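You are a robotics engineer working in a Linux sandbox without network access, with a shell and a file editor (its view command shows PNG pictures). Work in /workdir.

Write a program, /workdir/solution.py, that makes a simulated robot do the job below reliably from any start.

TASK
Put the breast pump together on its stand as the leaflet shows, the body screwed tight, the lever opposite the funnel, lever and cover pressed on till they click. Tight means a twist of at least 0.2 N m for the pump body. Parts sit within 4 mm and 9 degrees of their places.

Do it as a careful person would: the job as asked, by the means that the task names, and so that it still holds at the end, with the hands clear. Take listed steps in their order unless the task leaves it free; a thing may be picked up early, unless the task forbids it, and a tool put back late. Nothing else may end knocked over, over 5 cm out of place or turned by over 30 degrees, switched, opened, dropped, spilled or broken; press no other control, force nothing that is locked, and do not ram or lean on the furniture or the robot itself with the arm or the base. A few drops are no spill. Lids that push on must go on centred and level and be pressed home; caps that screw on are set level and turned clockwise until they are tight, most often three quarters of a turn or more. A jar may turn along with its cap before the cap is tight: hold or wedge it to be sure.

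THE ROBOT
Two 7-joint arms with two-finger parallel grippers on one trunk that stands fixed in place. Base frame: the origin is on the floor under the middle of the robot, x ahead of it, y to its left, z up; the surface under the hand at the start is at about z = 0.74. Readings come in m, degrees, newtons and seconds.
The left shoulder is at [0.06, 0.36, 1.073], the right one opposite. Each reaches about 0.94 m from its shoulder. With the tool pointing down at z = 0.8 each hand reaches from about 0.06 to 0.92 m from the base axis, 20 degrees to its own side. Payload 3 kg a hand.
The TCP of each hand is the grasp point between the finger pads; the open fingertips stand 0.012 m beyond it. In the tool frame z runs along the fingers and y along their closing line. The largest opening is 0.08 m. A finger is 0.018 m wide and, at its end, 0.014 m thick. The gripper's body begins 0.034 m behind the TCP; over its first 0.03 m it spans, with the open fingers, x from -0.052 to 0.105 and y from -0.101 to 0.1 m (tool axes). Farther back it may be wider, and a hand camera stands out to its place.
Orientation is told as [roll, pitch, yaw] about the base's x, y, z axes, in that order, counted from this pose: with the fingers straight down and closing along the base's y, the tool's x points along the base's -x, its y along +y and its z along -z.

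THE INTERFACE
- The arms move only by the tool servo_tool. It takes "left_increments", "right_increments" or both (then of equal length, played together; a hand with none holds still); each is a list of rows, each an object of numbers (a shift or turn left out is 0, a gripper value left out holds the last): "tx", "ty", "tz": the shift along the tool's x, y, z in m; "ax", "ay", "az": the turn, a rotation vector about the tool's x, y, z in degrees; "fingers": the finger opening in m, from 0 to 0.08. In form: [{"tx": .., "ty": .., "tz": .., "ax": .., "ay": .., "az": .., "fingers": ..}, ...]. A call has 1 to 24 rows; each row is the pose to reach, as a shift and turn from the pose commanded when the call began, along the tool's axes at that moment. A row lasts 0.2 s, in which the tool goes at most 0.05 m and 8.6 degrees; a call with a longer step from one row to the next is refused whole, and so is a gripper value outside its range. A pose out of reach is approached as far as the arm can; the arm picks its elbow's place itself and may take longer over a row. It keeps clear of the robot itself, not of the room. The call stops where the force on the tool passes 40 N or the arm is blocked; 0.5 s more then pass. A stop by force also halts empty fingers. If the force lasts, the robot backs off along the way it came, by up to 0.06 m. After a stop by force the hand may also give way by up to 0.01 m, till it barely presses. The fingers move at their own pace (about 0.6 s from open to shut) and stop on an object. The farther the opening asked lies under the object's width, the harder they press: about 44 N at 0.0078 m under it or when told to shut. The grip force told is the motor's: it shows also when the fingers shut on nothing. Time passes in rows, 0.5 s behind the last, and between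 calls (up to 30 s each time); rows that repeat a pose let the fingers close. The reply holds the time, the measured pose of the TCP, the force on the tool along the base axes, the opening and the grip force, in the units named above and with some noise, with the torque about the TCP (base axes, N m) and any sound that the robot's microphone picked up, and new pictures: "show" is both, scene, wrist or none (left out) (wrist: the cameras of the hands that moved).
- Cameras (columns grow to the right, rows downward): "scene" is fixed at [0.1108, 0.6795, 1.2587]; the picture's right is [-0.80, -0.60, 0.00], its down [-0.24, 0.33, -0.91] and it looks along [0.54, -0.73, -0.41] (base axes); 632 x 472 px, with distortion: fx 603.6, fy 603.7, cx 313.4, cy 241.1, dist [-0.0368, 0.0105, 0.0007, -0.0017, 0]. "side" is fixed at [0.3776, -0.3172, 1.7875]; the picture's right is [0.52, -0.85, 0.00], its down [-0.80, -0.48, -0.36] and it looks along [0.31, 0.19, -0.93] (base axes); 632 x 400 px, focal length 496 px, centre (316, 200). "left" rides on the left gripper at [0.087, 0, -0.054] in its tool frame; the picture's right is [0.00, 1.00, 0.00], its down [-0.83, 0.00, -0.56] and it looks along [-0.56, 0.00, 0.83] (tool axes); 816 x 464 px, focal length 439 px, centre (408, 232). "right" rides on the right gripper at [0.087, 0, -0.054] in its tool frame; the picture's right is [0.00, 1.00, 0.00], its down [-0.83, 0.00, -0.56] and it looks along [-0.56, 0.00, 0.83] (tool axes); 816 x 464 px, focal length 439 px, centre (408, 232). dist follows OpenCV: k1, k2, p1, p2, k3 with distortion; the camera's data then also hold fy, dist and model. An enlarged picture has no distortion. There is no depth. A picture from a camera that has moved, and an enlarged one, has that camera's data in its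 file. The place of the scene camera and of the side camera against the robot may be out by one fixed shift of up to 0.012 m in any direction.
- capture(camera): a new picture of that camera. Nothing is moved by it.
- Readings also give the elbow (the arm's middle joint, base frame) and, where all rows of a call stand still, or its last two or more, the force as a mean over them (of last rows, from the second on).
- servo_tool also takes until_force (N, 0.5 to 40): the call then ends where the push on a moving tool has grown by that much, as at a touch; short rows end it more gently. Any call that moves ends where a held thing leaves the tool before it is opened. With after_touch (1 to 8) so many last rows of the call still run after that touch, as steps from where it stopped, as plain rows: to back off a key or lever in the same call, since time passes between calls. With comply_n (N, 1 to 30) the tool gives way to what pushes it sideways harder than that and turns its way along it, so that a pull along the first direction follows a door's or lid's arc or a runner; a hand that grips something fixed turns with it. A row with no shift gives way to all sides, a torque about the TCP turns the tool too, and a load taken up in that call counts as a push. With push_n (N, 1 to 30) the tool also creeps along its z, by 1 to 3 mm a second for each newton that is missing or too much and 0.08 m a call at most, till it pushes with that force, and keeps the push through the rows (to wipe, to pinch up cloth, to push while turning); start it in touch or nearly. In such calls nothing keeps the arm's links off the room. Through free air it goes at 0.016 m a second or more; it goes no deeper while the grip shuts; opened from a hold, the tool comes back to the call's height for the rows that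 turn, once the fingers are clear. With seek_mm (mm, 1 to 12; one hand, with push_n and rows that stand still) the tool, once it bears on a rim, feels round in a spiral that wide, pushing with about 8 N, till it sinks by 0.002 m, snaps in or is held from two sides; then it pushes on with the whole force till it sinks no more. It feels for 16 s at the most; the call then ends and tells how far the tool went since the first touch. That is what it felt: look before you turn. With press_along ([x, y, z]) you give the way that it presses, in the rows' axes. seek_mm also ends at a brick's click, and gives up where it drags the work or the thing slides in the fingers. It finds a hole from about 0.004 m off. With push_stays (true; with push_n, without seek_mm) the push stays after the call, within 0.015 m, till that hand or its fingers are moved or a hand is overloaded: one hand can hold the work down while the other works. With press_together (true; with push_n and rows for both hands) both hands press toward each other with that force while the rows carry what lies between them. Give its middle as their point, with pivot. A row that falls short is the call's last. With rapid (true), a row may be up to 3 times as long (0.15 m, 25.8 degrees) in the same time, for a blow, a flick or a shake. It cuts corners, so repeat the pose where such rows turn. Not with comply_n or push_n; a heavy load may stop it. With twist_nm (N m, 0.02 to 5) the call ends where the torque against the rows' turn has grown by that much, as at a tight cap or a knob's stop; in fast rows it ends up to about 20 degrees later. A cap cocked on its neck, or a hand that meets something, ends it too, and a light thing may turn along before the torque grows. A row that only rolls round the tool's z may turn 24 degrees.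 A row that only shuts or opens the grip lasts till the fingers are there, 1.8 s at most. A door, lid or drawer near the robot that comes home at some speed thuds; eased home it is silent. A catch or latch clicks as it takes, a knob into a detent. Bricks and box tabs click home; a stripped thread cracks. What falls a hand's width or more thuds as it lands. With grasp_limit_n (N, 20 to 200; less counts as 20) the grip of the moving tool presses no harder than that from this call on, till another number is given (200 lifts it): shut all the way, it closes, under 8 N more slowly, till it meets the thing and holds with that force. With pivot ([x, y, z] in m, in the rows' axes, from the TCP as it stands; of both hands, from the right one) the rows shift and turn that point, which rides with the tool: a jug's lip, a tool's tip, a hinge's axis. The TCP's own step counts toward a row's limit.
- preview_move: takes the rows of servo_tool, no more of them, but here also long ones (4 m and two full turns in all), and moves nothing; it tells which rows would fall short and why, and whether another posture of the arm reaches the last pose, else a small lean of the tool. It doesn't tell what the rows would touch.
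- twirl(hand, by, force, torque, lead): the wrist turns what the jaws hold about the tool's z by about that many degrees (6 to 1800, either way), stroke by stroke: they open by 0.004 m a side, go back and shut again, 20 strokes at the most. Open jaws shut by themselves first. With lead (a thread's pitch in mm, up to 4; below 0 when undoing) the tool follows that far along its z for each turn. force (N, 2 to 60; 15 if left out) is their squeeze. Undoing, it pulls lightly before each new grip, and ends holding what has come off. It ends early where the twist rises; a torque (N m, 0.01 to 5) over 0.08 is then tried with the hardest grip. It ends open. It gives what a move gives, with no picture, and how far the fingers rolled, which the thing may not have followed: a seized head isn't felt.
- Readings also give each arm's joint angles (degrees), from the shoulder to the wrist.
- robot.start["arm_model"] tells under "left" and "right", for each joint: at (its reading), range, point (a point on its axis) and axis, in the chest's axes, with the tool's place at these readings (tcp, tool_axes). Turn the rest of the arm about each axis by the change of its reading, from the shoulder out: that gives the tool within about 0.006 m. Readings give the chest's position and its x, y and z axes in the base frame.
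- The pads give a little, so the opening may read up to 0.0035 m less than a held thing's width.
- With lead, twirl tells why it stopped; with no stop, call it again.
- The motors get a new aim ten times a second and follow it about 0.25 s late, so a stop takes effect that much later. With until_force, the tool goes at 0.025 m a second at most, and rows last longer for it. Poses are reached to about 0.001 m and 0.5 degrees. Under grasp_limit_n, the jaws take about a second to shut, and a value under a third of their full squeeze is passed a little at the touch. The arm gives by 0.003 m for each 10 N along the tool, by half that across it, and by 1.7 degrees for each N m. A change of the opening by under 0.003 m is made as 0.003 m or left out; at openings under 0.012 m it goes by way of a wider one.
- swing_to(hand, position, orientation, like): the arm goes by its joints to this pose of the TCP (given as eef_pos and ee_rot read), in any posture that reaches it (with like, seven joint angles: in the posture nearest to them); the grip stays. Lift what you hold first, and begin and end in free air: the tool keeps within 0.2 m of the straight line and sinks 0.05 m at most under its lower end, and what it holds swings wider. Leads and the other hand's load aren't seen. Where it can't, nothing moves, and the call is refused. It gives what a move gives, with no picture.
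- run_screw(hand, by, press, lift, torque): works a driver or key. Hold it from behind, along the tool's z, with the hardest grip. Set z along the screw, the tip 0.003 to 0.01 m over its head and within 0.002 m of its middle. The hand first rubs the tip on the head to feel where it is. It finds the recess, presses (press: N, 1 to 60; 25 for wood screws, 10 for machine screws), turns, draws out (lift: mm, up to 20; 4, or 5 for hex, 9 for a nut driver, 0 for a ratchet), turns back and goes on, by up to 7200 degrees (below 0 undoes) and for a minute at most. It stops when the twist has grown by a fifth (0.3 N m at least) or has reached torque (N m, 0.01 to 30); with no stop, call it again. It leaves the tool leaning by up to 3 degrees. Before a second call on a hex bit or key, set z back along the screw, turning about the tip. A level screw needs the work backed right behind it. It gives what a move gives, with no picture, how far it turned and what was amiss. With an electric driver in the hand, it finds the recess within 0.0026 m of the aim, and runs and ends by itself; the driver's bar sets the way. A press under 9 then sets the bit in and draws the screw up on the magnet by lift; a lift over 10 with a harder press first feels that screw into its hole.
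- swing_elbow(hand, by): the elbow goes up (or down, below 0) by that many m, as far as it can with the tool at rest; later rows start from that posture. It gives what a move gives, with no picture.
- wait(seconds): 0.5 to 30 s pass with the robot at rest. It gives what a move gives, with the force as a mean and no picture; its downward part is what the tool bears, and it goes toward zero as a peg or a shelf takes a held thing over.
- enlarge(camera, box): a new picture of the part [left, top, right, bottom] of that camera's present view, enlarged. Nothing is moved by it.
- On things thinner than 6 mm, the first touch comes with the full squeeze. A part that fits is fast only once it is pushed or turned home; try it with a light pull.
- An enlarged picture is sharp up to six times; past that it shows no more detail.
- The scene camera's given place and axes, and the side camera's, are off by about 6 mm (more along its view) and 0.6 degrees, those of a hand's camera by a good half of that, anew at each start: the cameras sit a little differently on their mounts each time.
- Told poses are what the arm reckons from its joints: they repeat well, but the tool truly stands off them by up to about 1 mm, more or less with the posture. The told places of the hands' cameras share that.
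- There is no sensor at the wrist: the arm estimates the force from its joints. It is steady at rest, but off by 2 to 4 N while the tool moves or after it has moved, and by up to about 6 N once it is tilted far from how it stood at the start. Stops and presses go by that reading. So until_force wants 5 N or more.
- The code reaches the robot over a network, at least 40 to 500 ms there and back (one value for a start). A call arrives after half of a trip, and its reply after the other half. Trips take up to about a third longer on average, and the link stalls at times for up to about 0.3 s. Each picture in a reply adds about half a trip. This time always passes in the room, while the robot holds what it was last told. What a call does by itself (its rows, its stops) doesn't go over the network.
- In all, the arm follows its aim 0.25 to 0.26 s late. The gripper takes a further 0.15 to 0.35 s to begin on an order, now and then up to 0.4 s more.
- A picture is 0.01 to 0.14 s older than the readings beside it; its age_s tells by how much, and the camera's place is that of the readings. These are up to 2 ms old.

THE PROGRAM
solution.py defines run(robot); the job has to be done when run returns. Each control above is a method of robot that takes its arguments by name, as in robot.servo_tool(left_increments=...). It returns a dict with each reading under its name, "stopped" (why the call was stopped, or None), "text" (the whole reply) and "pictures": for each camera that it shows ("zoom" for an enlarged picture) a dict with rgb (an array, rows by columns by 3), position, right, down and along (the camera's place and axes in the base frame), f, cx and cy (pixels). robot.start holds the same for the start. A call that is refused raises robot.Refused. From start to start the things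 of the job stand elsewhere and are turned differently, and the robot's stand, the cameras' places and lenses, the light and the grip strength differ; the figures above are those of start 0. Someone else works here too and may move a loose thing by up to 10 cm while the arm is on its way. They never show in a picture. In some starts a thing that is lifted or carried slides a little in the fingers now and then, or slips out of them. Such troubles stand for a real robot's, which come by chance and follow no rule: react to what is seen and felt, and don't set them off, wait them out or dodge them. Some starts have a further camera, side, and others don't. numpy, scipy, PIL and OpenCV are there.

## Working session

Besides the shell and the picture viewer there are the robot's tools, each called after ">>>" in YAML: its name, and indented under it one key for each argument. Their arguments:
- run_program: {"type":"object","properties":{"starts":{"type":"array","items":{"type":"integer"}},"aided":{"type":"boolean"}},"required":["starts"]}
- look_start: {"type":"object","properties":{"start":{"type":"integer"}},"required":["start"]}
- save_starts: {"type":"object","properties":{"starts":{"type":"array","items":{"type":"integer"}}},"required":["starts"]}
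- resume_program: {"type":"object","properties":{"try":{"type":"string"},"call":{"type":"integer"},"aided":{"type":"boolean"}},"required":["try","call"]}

Start 0 reads:
clock: 0.0
left_eef_pos: [0.5833, 0.1373, 1.0234]
left_ee_rot: [0.0, 0.0, 0.0]
left_contact_force: [0.0, 0.0, 0.0]
left_ft_torque: [0.0, 0.0, 0.0]
left_grip_width: 0.0799
left_grasp_force: 0.0
left_joint angles: [18.1, 6.3, 5.1, 117.9, -0.7, 55.8, 23.5]
left_elbow: [0.1692, 0.3169, 1.3779]
right_eef_pos: [0.5242, -0.3543, 1.0083]
right_ee_rot: [0.0, 0.0, 0.0]
right_contact_force: [0.0, 0.0, 0.0]
right_ft_torque: [0.0, 0.0, 0.0]
right_grip_width: 0.0799
right_grasp_force: 0.2
right_joint angles: [0.2, -9.6, 0.5, 139.5, 0.1, 50.1, 0.6]
right_elbow: [0.0891, -0.3589, 1.398]
chest position: [-0.0001, 0.0, 1.0729]
chest axes: [[1.0, 0.0, 0.0], [0.0, 1.0, 0.0], [0.0, 0.0, 1.0]]
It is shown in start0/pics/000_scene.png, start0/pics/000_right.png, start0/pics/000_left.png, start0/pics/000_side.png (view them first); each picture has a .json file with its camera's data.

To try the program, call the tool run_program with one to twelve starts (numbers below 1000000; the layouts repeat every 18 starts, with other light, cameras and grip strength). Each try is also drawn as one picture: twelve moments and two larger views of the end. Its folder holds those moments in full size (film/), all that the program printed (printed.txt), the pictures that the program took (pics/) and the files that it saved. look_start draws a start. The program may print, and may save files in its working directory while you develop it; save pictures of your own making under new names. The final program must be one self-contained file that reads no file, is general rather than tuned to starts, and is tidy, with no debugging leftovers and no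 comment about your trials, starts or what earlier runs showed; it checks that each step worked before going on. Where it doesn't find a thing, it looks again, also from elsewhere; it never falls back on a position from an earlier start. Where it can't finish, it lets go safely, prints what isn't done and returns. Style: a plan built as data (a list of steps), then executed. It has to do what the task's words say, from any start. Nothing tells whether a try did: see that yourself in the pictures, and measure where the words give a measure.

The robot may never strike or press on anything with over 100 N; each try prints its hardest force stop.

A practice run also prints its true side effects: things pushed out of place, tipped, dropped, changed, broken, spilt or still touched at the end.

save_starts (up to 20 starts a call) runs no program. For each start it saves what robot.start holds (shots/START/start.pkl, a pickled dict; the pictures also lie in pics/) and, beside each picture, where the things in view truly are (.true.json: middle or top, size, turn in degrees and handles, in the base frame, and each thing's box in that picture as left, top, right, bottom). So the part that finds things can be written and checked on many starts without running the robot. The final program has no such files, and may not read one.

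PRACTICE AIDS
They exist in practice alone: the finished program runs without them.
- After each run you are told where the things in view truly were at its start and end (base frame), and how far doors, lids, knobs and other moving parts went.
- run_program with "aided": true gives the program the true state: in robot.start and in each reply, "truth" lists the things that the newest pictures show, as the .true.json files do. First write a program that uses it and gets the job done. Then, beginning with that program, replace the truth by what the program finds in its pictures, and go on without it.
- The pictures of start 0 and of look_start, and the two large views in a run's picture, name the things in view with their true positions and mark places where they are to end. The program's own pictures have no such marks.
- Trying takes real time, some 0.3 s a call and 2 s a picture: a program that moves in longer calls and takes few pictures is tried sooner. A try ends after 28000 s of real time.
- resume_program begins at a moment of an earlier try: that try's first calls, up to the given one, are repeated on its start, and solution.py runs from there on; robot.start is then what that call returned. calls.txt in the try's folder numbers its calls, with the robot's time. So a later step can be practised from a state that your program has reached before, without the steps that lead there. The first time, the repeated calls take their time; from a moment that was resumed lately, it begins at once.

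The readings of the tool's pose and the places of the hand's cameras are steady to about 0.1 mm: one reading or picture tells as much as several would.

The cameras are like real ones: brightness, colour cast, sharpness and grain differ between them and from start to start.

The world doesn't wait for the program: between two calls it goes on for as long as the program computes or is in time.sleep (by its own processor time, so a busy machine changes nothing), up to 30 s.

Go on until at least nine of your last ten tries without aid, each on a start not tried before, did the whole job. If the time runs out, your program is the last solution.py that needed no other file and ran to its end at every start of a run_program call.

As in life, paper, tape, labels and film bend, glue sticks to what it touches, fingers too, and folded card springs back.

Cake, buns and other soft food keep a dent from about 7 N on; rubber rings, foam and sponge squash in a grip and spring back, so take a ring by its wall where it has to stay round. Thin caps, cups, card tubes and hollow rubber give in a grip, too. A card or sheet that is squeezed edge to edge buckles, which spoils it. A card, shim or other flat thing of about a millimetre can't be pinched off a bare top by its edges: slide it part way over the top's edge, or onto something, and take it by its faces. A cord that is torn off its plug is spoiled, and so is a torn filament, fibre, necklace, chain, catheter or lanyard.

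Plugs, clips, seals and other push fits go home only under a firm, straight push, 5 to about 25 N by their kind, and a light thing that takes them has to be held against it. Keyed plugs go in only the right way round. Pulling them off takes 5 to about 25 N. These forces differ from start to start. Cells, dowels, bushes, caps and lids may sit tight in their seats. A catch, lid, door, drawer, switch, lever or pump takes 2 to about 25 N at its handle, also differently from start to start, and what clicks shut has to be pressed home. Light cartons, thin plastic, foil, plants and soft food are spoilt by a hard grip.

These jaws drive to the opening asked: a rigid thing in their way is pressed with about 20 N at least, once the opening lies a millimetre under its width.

```bash
cd /workdir; ls -laR . | head -60; cat start0/pics/*.json; nproc; python3 -V
```

```text
.:
total 16
drwxr-xr-x  4 agent agent 4096 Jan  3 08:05 .
drwxr-xr-x 22 root  root  4096 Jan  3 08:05 ..
drwxr-xr-x  2 agent agent 4096 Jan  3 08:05 pics
drwxr-xr-x  3 agent agent 4096 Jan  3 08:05 start0

./pics:
total 8
drwxr-xr-x 2 agent agent 4096 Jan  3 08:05 .
drwxr-xr-x 4 agent agent 4096 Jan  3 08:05 ..

./start0:
total 12
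drwxr-xr-x 3 agent agent 4096 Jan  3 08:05 .
drwxr-xr-x 4 agent agent 4096 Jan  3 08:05 ..
drwxr-xr-x 2 agent agent 4096 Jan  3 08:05 pics

./start0/pics:
total 1812
drwxr-xr-x 2 agent agent   4096 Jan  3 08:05 .
drwxr-xr-x 3 agent agent   4096 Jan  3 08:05 ..
-rw-r--r-- 1 agent agent    193 Jan  1  1970 000_left.json
-rw-r--r-- 1 agent agent 561238 Jan  1  1970 000_left.png
-rw-r--r-- 1 agent agent    194 Jan  1  1970 000_right.json
-rw-r--r-- 1 agent agent 471046 Jan  1  1970 000_right.png
-rw-r--r-- 1 agent agent    275 Jan  1  1970 000_scene.json
-rw-r--r-- 1 agent agent 424870 Jan  1  1970 000_scene.png
-rw-r--r-- 1 agent agent    198 Jan  1  1970 000_side.json
-rw-r--r-- 1 agent agent 362116 Jan  1  1970 000_side.png
{"position": [0.4972, 0.1368, 1.0773], "right": [0.0008, 1.0, 0.0], "down": [0.8263, -0.0007, 0.5633], "along": [0.5633, -0.0004, -0.8263], "f": 438.6, "cx": 408.0, "cy": 232.0, "age_s": 0.029}{"position": [0.4372, -0.3544, 1.061], "right": [0.001, 1.0, 0.0002], "down": [0.8263, -0.001, 0.5631], "along": [0.5631, -0.0004, -0.8263], "f": 438.6, "cx": 408.0, "cy": 232.0, "age_s": 0.047}{"position": [0.1108, 0.6795, 1.2587], "right": [-0.803, -0.596, 0.0], "down": [-0.2427, 0.327, -0.9133], "along": [0.5443, -0.7334, -0.4072], "f": 603.6, "cx": 313.4, "cy": 241.1, "fy": 603.7, "dist": [-0.0368, 0.0105, 0.0007, -0.0017, 0], "model": "radial", "age_s": 0.057}{"position": [0.3776, -0.3172, 1.7875], "right": [0.5189, -0.8548, 0.0], "down": [-0.7976, -0.4842, -0.3597], "along": [0.3075, 0.1866, -0.9331], "f": 495.7, "cx": 316.0, "cy": 200.0, "age_s": 0.07}2
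Python 3.13.15
```

View /workdir/start0/pics/000_scene.png

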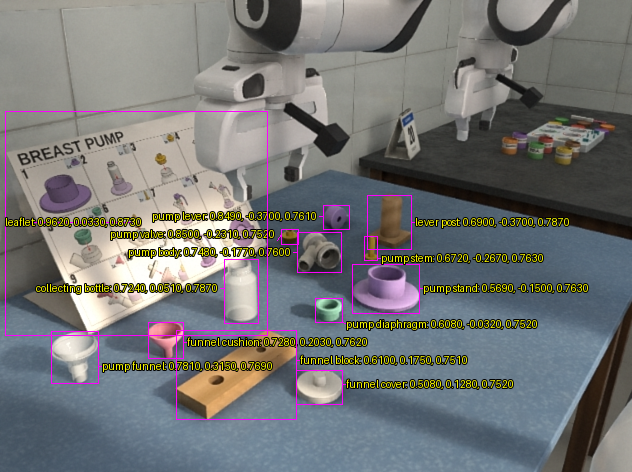

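View /workdir/start0/pics/000_right.png

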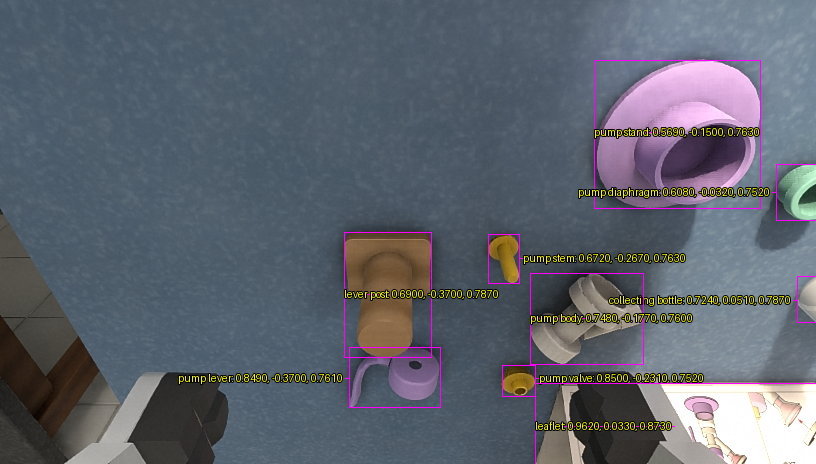

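View /workdir/start0/pics/000_left.png

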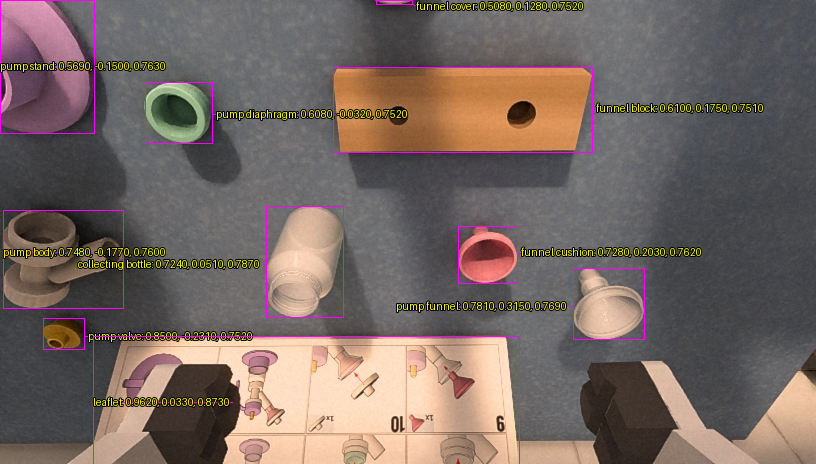

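View /workdir/start0/pics/000_side.png

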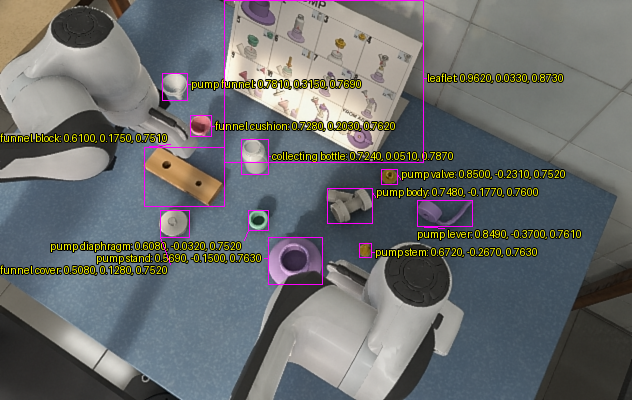

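>>> save_starts:
  starts: [0,1,2,3,4,5,6,7,8,9,10,11,12,13,14,15,16,17]

```text
shots/0: start.pkl, pics/000_scene.true.json, pics/000_right.true.json, pics/000_left.true.json, pics/000_side.true.json
shots/1: start.pkl, pics/000_scene.true.json, pics/000_right.true.json, pics/000_left.true.json, pics/000_side.true.json
shots/2: start.pkl, pics/000_scene.true.json, pics/000_right.true.json, pics/000_left.true.json, pics/000_side.true.json
shots/3: start.pkl, pics/000_scene.true.json, pics/000_right.true.json, pics/000_left.true.json, pics/000_side.true.json
shots/4: start.pkl, pics/000_scene.true.json, pics/000_right.true.json, pics/000_left.true.json, pics/000_side.true.json
shots/5: start.pkl, pics/000_scene.true.json, pics/000_right.true.json, pics/000_left.true.json, pics/000_side.true.json
shots/6: start.pkl, pics/000_scene.true.json, pics/000_right.true.json, pics/000_left.true.json, pics/000_side.true.json
shots/7: start.pkl, pics/000_scene.true.json, pics/000_right.true.json, pics/000_left.true.json, pics/000_side.true.json
shots/8: start.pkl, pics/000_scene.true.json, pics/000_right.true.json, pics/000_left.true.json, pics/000_side.true.json
shots/9: start.pkl, pics/000_scene.true.json, pics/000_right.true.json, pics/000_left.true.json, pics/000_side.true.json
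shots/10: start.pkl, pics/000_scene.true.json, pics/000_right.true.json, pics/000_left.true.json, pics/000_side.true.json
shots/11: start.pkl, pics/000_scene.true.json, pics/000_right.true.json, pics/000_left.true.json, pics/000_side.true.json
shots/12: start.pkl, pics/000_scene.true.json, pics/000_right.true.json, pics/000_left.true.json, pics/000_side.true.json
shots/13: start.pkl, pics/000_scene.true.json, pics/000_right.true.json, pics/000_left.true.json, pics/000_side.true.json
shots/14: start.pkl, pics/000_scene.true.json, pics/000_right.true.json, pics/000_left.true.json, pics/000_side.true.json
shots/15: start.pkl, pics/000_scene.true.json, pics/000_right.true.json, pics/000_left.true.json, pics/000_side.true.json
shots/16: start.pkl, pics/000_scene.true.json, pics/000_right.true.json, pics/000_left.true.json, pics/000_side.true.json
shots/17: start.pkl, pics/000_scene.true.json, pics/000_right.true.json, pics/000_left.true.json, pics/000_side.true.json
```

```bash
cd /workdir; ls shots/0 shots/0/pics; cat shots/0/pics/000_scene.true.json; python3 -c "
import pickle
s=pickle.load(open('shots/0/start.pkl','rb'))
for k,v in s.items():
    if k=='pictures':
        for c,p in v.items(): print(c,{a:(b if a!='rgb' else b.shape) for a,b in p.items()})
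    else: print(k,':',v)
"; pip list 2>/dev/null
```

```text
shots/0:
pics
start.pkl

shots/0/pics:
000_left.json
000_left.png
000_left.true.json
000_right.json
000_right.png
000_right.true.json
000_scene.json
000_scene.png
000_scene.true.json
000_side.json
000_side.png
000_side.true.json
{"time_s": 0.0, "things": [{"name": "pump stand", "centre": [0.569, -0.15, 0.763], "size": [0.116, 0.116, 0.046], "yaw": 167.0, "tilt": 0, "foot_top_z": [0.74, 0.786], "box": [352, 264, 419, 313]}, {"name": "collecting bottle", "centre": [0.724, 0.051, 0.787], "size": [0.053, 0.053, 0.094], "yaw": 54.0, "tilt": 0, "foot_top_z": [0.74, 0.834], "box": [224, 259, 258, 323]}, {"name": "pump valve", "centre": [0.85, -0.231, 0.752], "size": [0.036, 0.036, 0.024], "yaw": 178.0, "tilt": 0, "foot_top_z": [0.74, 0.764], "box": [281, 229, 298, 244]}, {"name": "pump diaphragm", "centre": [0.608, -0.032, 0.752], "size": [0.043, 0.043, 0.024], "yaw": 180.0, "tilt": 0, "foot_top_z": [0.74, 0.764], "box": [315, 298, 342, 322]}, {"name": "pump stem", "centre": [0.672, -0.267, 0.763], "size": [0.027, 0.027, 0.046], "yaw": -177.0, "tilt": 0, "foot_top_z": [0.74, 0.786], "box": [364, 236, 377, 260]}, {"name": "pump funnel", "centre": [0.781, 0.315, 0.769], "size": [0.06, 0.06, 0.059], "yaw": -69.0, "tilt": 0, "foot_top_z": [0.74, 0.799], "box": [51, 331, 98, 383]}, {"name": "funnel cushion", "centre": [0.728, 0.203, 0.762], "size": [0.049, 0.049, 0.044], "yaw": 60.0, "tilt": 0, "foot_top_z": [0.74, 0.784], "box": [148, 322, 183, 358]}, {"name": "pump body", "centre": [0.748, -0.177, 0.76], "size": [0.086, 0.05, 0.08], "yaw": -119.0, "tilt": 89, "foot_top_z": [0.725, 0.795], "box": [297, 232, 341, 272]}, {"name": "pump lever", "centre": [0.849, -0.37, 0.761], "size": [0.092, 0.051, 0.096], "yaw": -96.0, "tilt":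 93, "foot_top_z": [0.719, 0.803], "box": [323, 205, 349, 229]}, {"name": "funnel cover", "centre": [0.508, 0.128, 0.752], "size": [0.062, 0.062, 0.024], "yaw": -120.0, "tilt": 0, "foot_top_z": [0.74, 0.764], "box": [296, 370, 342, 404]}, {"name": "funnel block", "centre": [0.61, 0.175, 0.751], "size": [0.18, 0.056, 0.022], "yaw": -90.0, "tilt": 0, "foot_top_z": [0.74, 0.762], "box": [176, 330, 296, 419]}, {"name": "lever post", "centre": [0.69, -0.37, 0.787], "size": [0.076, 0.068, 0.094], "yaw": -90.0, "tilt": 0, "foot_top_z": [0.74, 0.834], "box": [367, 195, 411, 249]}, {"name": "leaflet", "centre": [0.962, 0.033, 0.873], "size": [0.42, 0.193, 0.265], "yaw": -90.0, "tilt": 0, "foot_top_z": [0.74, 1.005], "box": [5, 111, 267, 335]}]}stopped : None
text : clock: 0.0
left_eef_pos: [0.5833, 0.1373, 1.0234]
left_ee_rot: [0.0, 0.0, 0.0]
left_contact_force: [0.0, 0.0, 0.0]
left_ft_torque: [0.0, 0.0, 0.0]
left_grip_width: 0.0799
left_grasp_force: 0.0
left_joint angles: [18.1, 6.3, 5.1, 117.9, -0.7, 55.8, 23.5]
left_elbow: [0.1692, 0.3169, 1.3779]
right_eef_pos: [0.5242, -0.3543, 1.0083]
right_ee_rot: [0.0, 0.0, 0.0]
right_contact_force: [0.0, 0.0, 0.0]
right_ft_torque: [0.0, 0.0, 0.0]
right_grip_width: 0.0799
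right_grasp_force: 0.2
right_joint angles: [0.2, -9.6, 0.5, 139.5, 0.1, 50.1, 0.6]
right_elbow: [0.0891, -0.3589, 1.398]
chest position: [-0.0001, 0.0, 1.0729]
chest axes: [[1.0, 0.0, 0.0], [0.0, 1.0, 0.0], [0.0, 0.0, 1.0]]
clock : 0.0
left_eef_pos : [0.5833, 0.1373, 1.0234]
left_ee_rot : [0.0, 0.0, 0.0]
left_contact_force : [0.0, 0.0, 0.0]
left_ft_torque : [0.0, 0.0, 0.0]
left_grip_width : 0.0799
left_grasp_force : 0.0
left_joint angles : [18.1, 6.3, 5.1, 117.9, -0.7, 55.8, 23.5]
left_elbow : [0.1692, 0.3169, 1.3779]
right_eef_pos : [0.5242, -0.3543, 1.0083]
right_ee_rot : [0.0, 0.0, 0.0]
right_contact_force : [0.0, 0.0, 0.0]
right_ft_torque : [0.0, 0.0, 0.0]
right_grip_width : 0.0799
right_grasp_force : 0.2
right_joint angles : [0.2, -9.6, 0.5, 139.5, 0.1, 50.1, 0.6]
right_elbow : [0.0891, -0.3589, 1.398]
chest position : [-0.0001, 0.0, 1.0729]
chest axes : [[1.0, 0.0, 0.0], [0.0, 1.0, 0.0], [0.0, 0.0, 1.0]]
scene {'position': array([0.1108, 0.6795, 1.2587]), 'right': array([-0.803, -0.596,  0.   ]), 'down': array([-0.2427,  0.327 , -0.9133]), 'along': array([ 0.5443, -0.7334, -0.4072]), 'f': 603.6, 'cx': 313.4, 'cy': 241.1, 'fy': 603.7, 'dist': array([-0.0368,  0.0105,  0.0007, -0.0017,  0.    ]), 'model': 'radial', 'age_s': 0.057, 'rgb': (472, 632, 3)}
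right {'position': array([ 0.4372, -0.3544,  1.061 ]), 'right': array([1.e-03, 1.e+00, 2.e-04]), 'down': array([ 0.8263, -0.001 ,  0.5631]), 'along': array([ 5.631e-01, -4.000e-04, -8.263e-01]), 'f': 438.6, 'cx': 408.0, 'cy': 232.0, 'age_s': 0.047, 'rgb': (464, 816, 3)}
left {'position': array([0.4972, 0.1368, 1.0773]), 'right': array([8.e-04, 1.e+00, 0.e+00]), 'down': array([ 8.263e-01, -7.000e-04,  5.633e-01]), 'along': array([ 5.633e-01, -4.000e-04, -8.263e-01]), 'f': 438.6, 'cx': 408.0, 'cy': 232.0, 'age_s': 0.029, 'rgb': (464, 816, 3)}
side {'position': array([ 0.3776, -0.3172,  1.7875]), 'right': array([ 0.5189, -0.8548,  0.    ]), 'down': array([-0.7976, -0.4842, -0.3597]), 'along': array([ 0.3075,  0.1866, -0.9331]), 'f': 495.7, 'cx': 316.0, 'cy': 200.0, 'age_s': 0.07, 'rgb': (400, 632, 3)}
arm_model : {'left': {'at': [18.11, 6.35, 5.08, 117.87, -0.68, 55.79, 23.55], 'range': [[-164.0, 164.0], [-99.0, 99.0], [-164.0, 164.0], [6.0, 174.0], [-164.0, 164.0], [-33.0, 179.0], [-209.0, 119.0]], 'point': [[0.06, 0.36, 0.0], [0.06, 0.36, 0.0], [0.0932, 0.3491, 0.3141], [0.1686, 0.3168, 0.305], [0.5027, 0.1724, 0.1574], [0.5027, 0.1724, 0.1574], [0.5834, 0.1372, 0.0504]], 'axis': [[0.0, 0.0, -1.0], [0.3109, 0.9505, 0.0], [-0.1051, 0.0344, -0.9939], [0.3932, 0.9194, -0.0098], [-0.7583, 0.3303, 0.562], [0.3994, 0.9168, 0.0001], [-0.0003, 0.0001, 1.0]], 'slides': [False, False, False, False, False, False, False], 'tcp': [0.5834, 0.1372, -0.0496], 'tool_axes': [[-1.0, -0.0001, -0.0003], [-0.0001, 1.0, -0.0001], [0.0003, -0.0001, -1.0]]}, 'right': {'at': [0.18, -9.6, 0.49, 139.5, 0.1, 50.1, 0.6], 'range': [[-164.0, 164.0], [-99.0, 99.0], [-164.0, 164.0], [6.0, 174.0], [-164.0, 164.0], [-33.0, 179.0], [-209.0, 119.0]], 'point': [[0.06, -0.36, 0.0], [0.06, -0.36, 0.0], [0.0073,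 -0.3602, 0.3116], [0.0886, -0.3592, 0.3253], [0.4361, -0.3554, 0.1423], [0.4361, -0.3554, 0.1423], [0.5241, -0.3545, 0.0353]], 'axis': [[0.0, 0.0, 1.0], [-0.0032, 1.0, 0.0], [-0.1668, -0.0005, 0.986], [-0.0116, 0.9999, -0.0014], [0.7671, 0.008, -0.6415], [-0.0105, 0.9999, -0.0001], [0.0, -0.0001, -1.0]], 'slides': [False, False, False, False, False, False, False], 'tcp': [0.5241, -0.3545, -0.0647], 'tool_axes': [[-1.0, -0.0001, 0.0], [-0.0001, 1.0, -0.0001], [0.0, -0.0001, -1.0]]}}
```

```bash
cd /workdir; mkdir -p tmp; python3 -c "
from PIL import Image
import numpy as np
for cam in ['scene','side']:
  for part in range(2):
    ims=[Image.open(f'shots/{i}/pics/000_{cam}.png').convert('RGB') for i in range(part*9,part*9+9)]
    w,h=ims[0].size
    M=Image.new('RGB',(w*3,h*3))
    for i,m in enumerate(ims): M.paste(m,(i%3*w,i//3*h))
    M.save(f'tmp/m_{cam}{part}.png')
"
```

```text
(no output)
```

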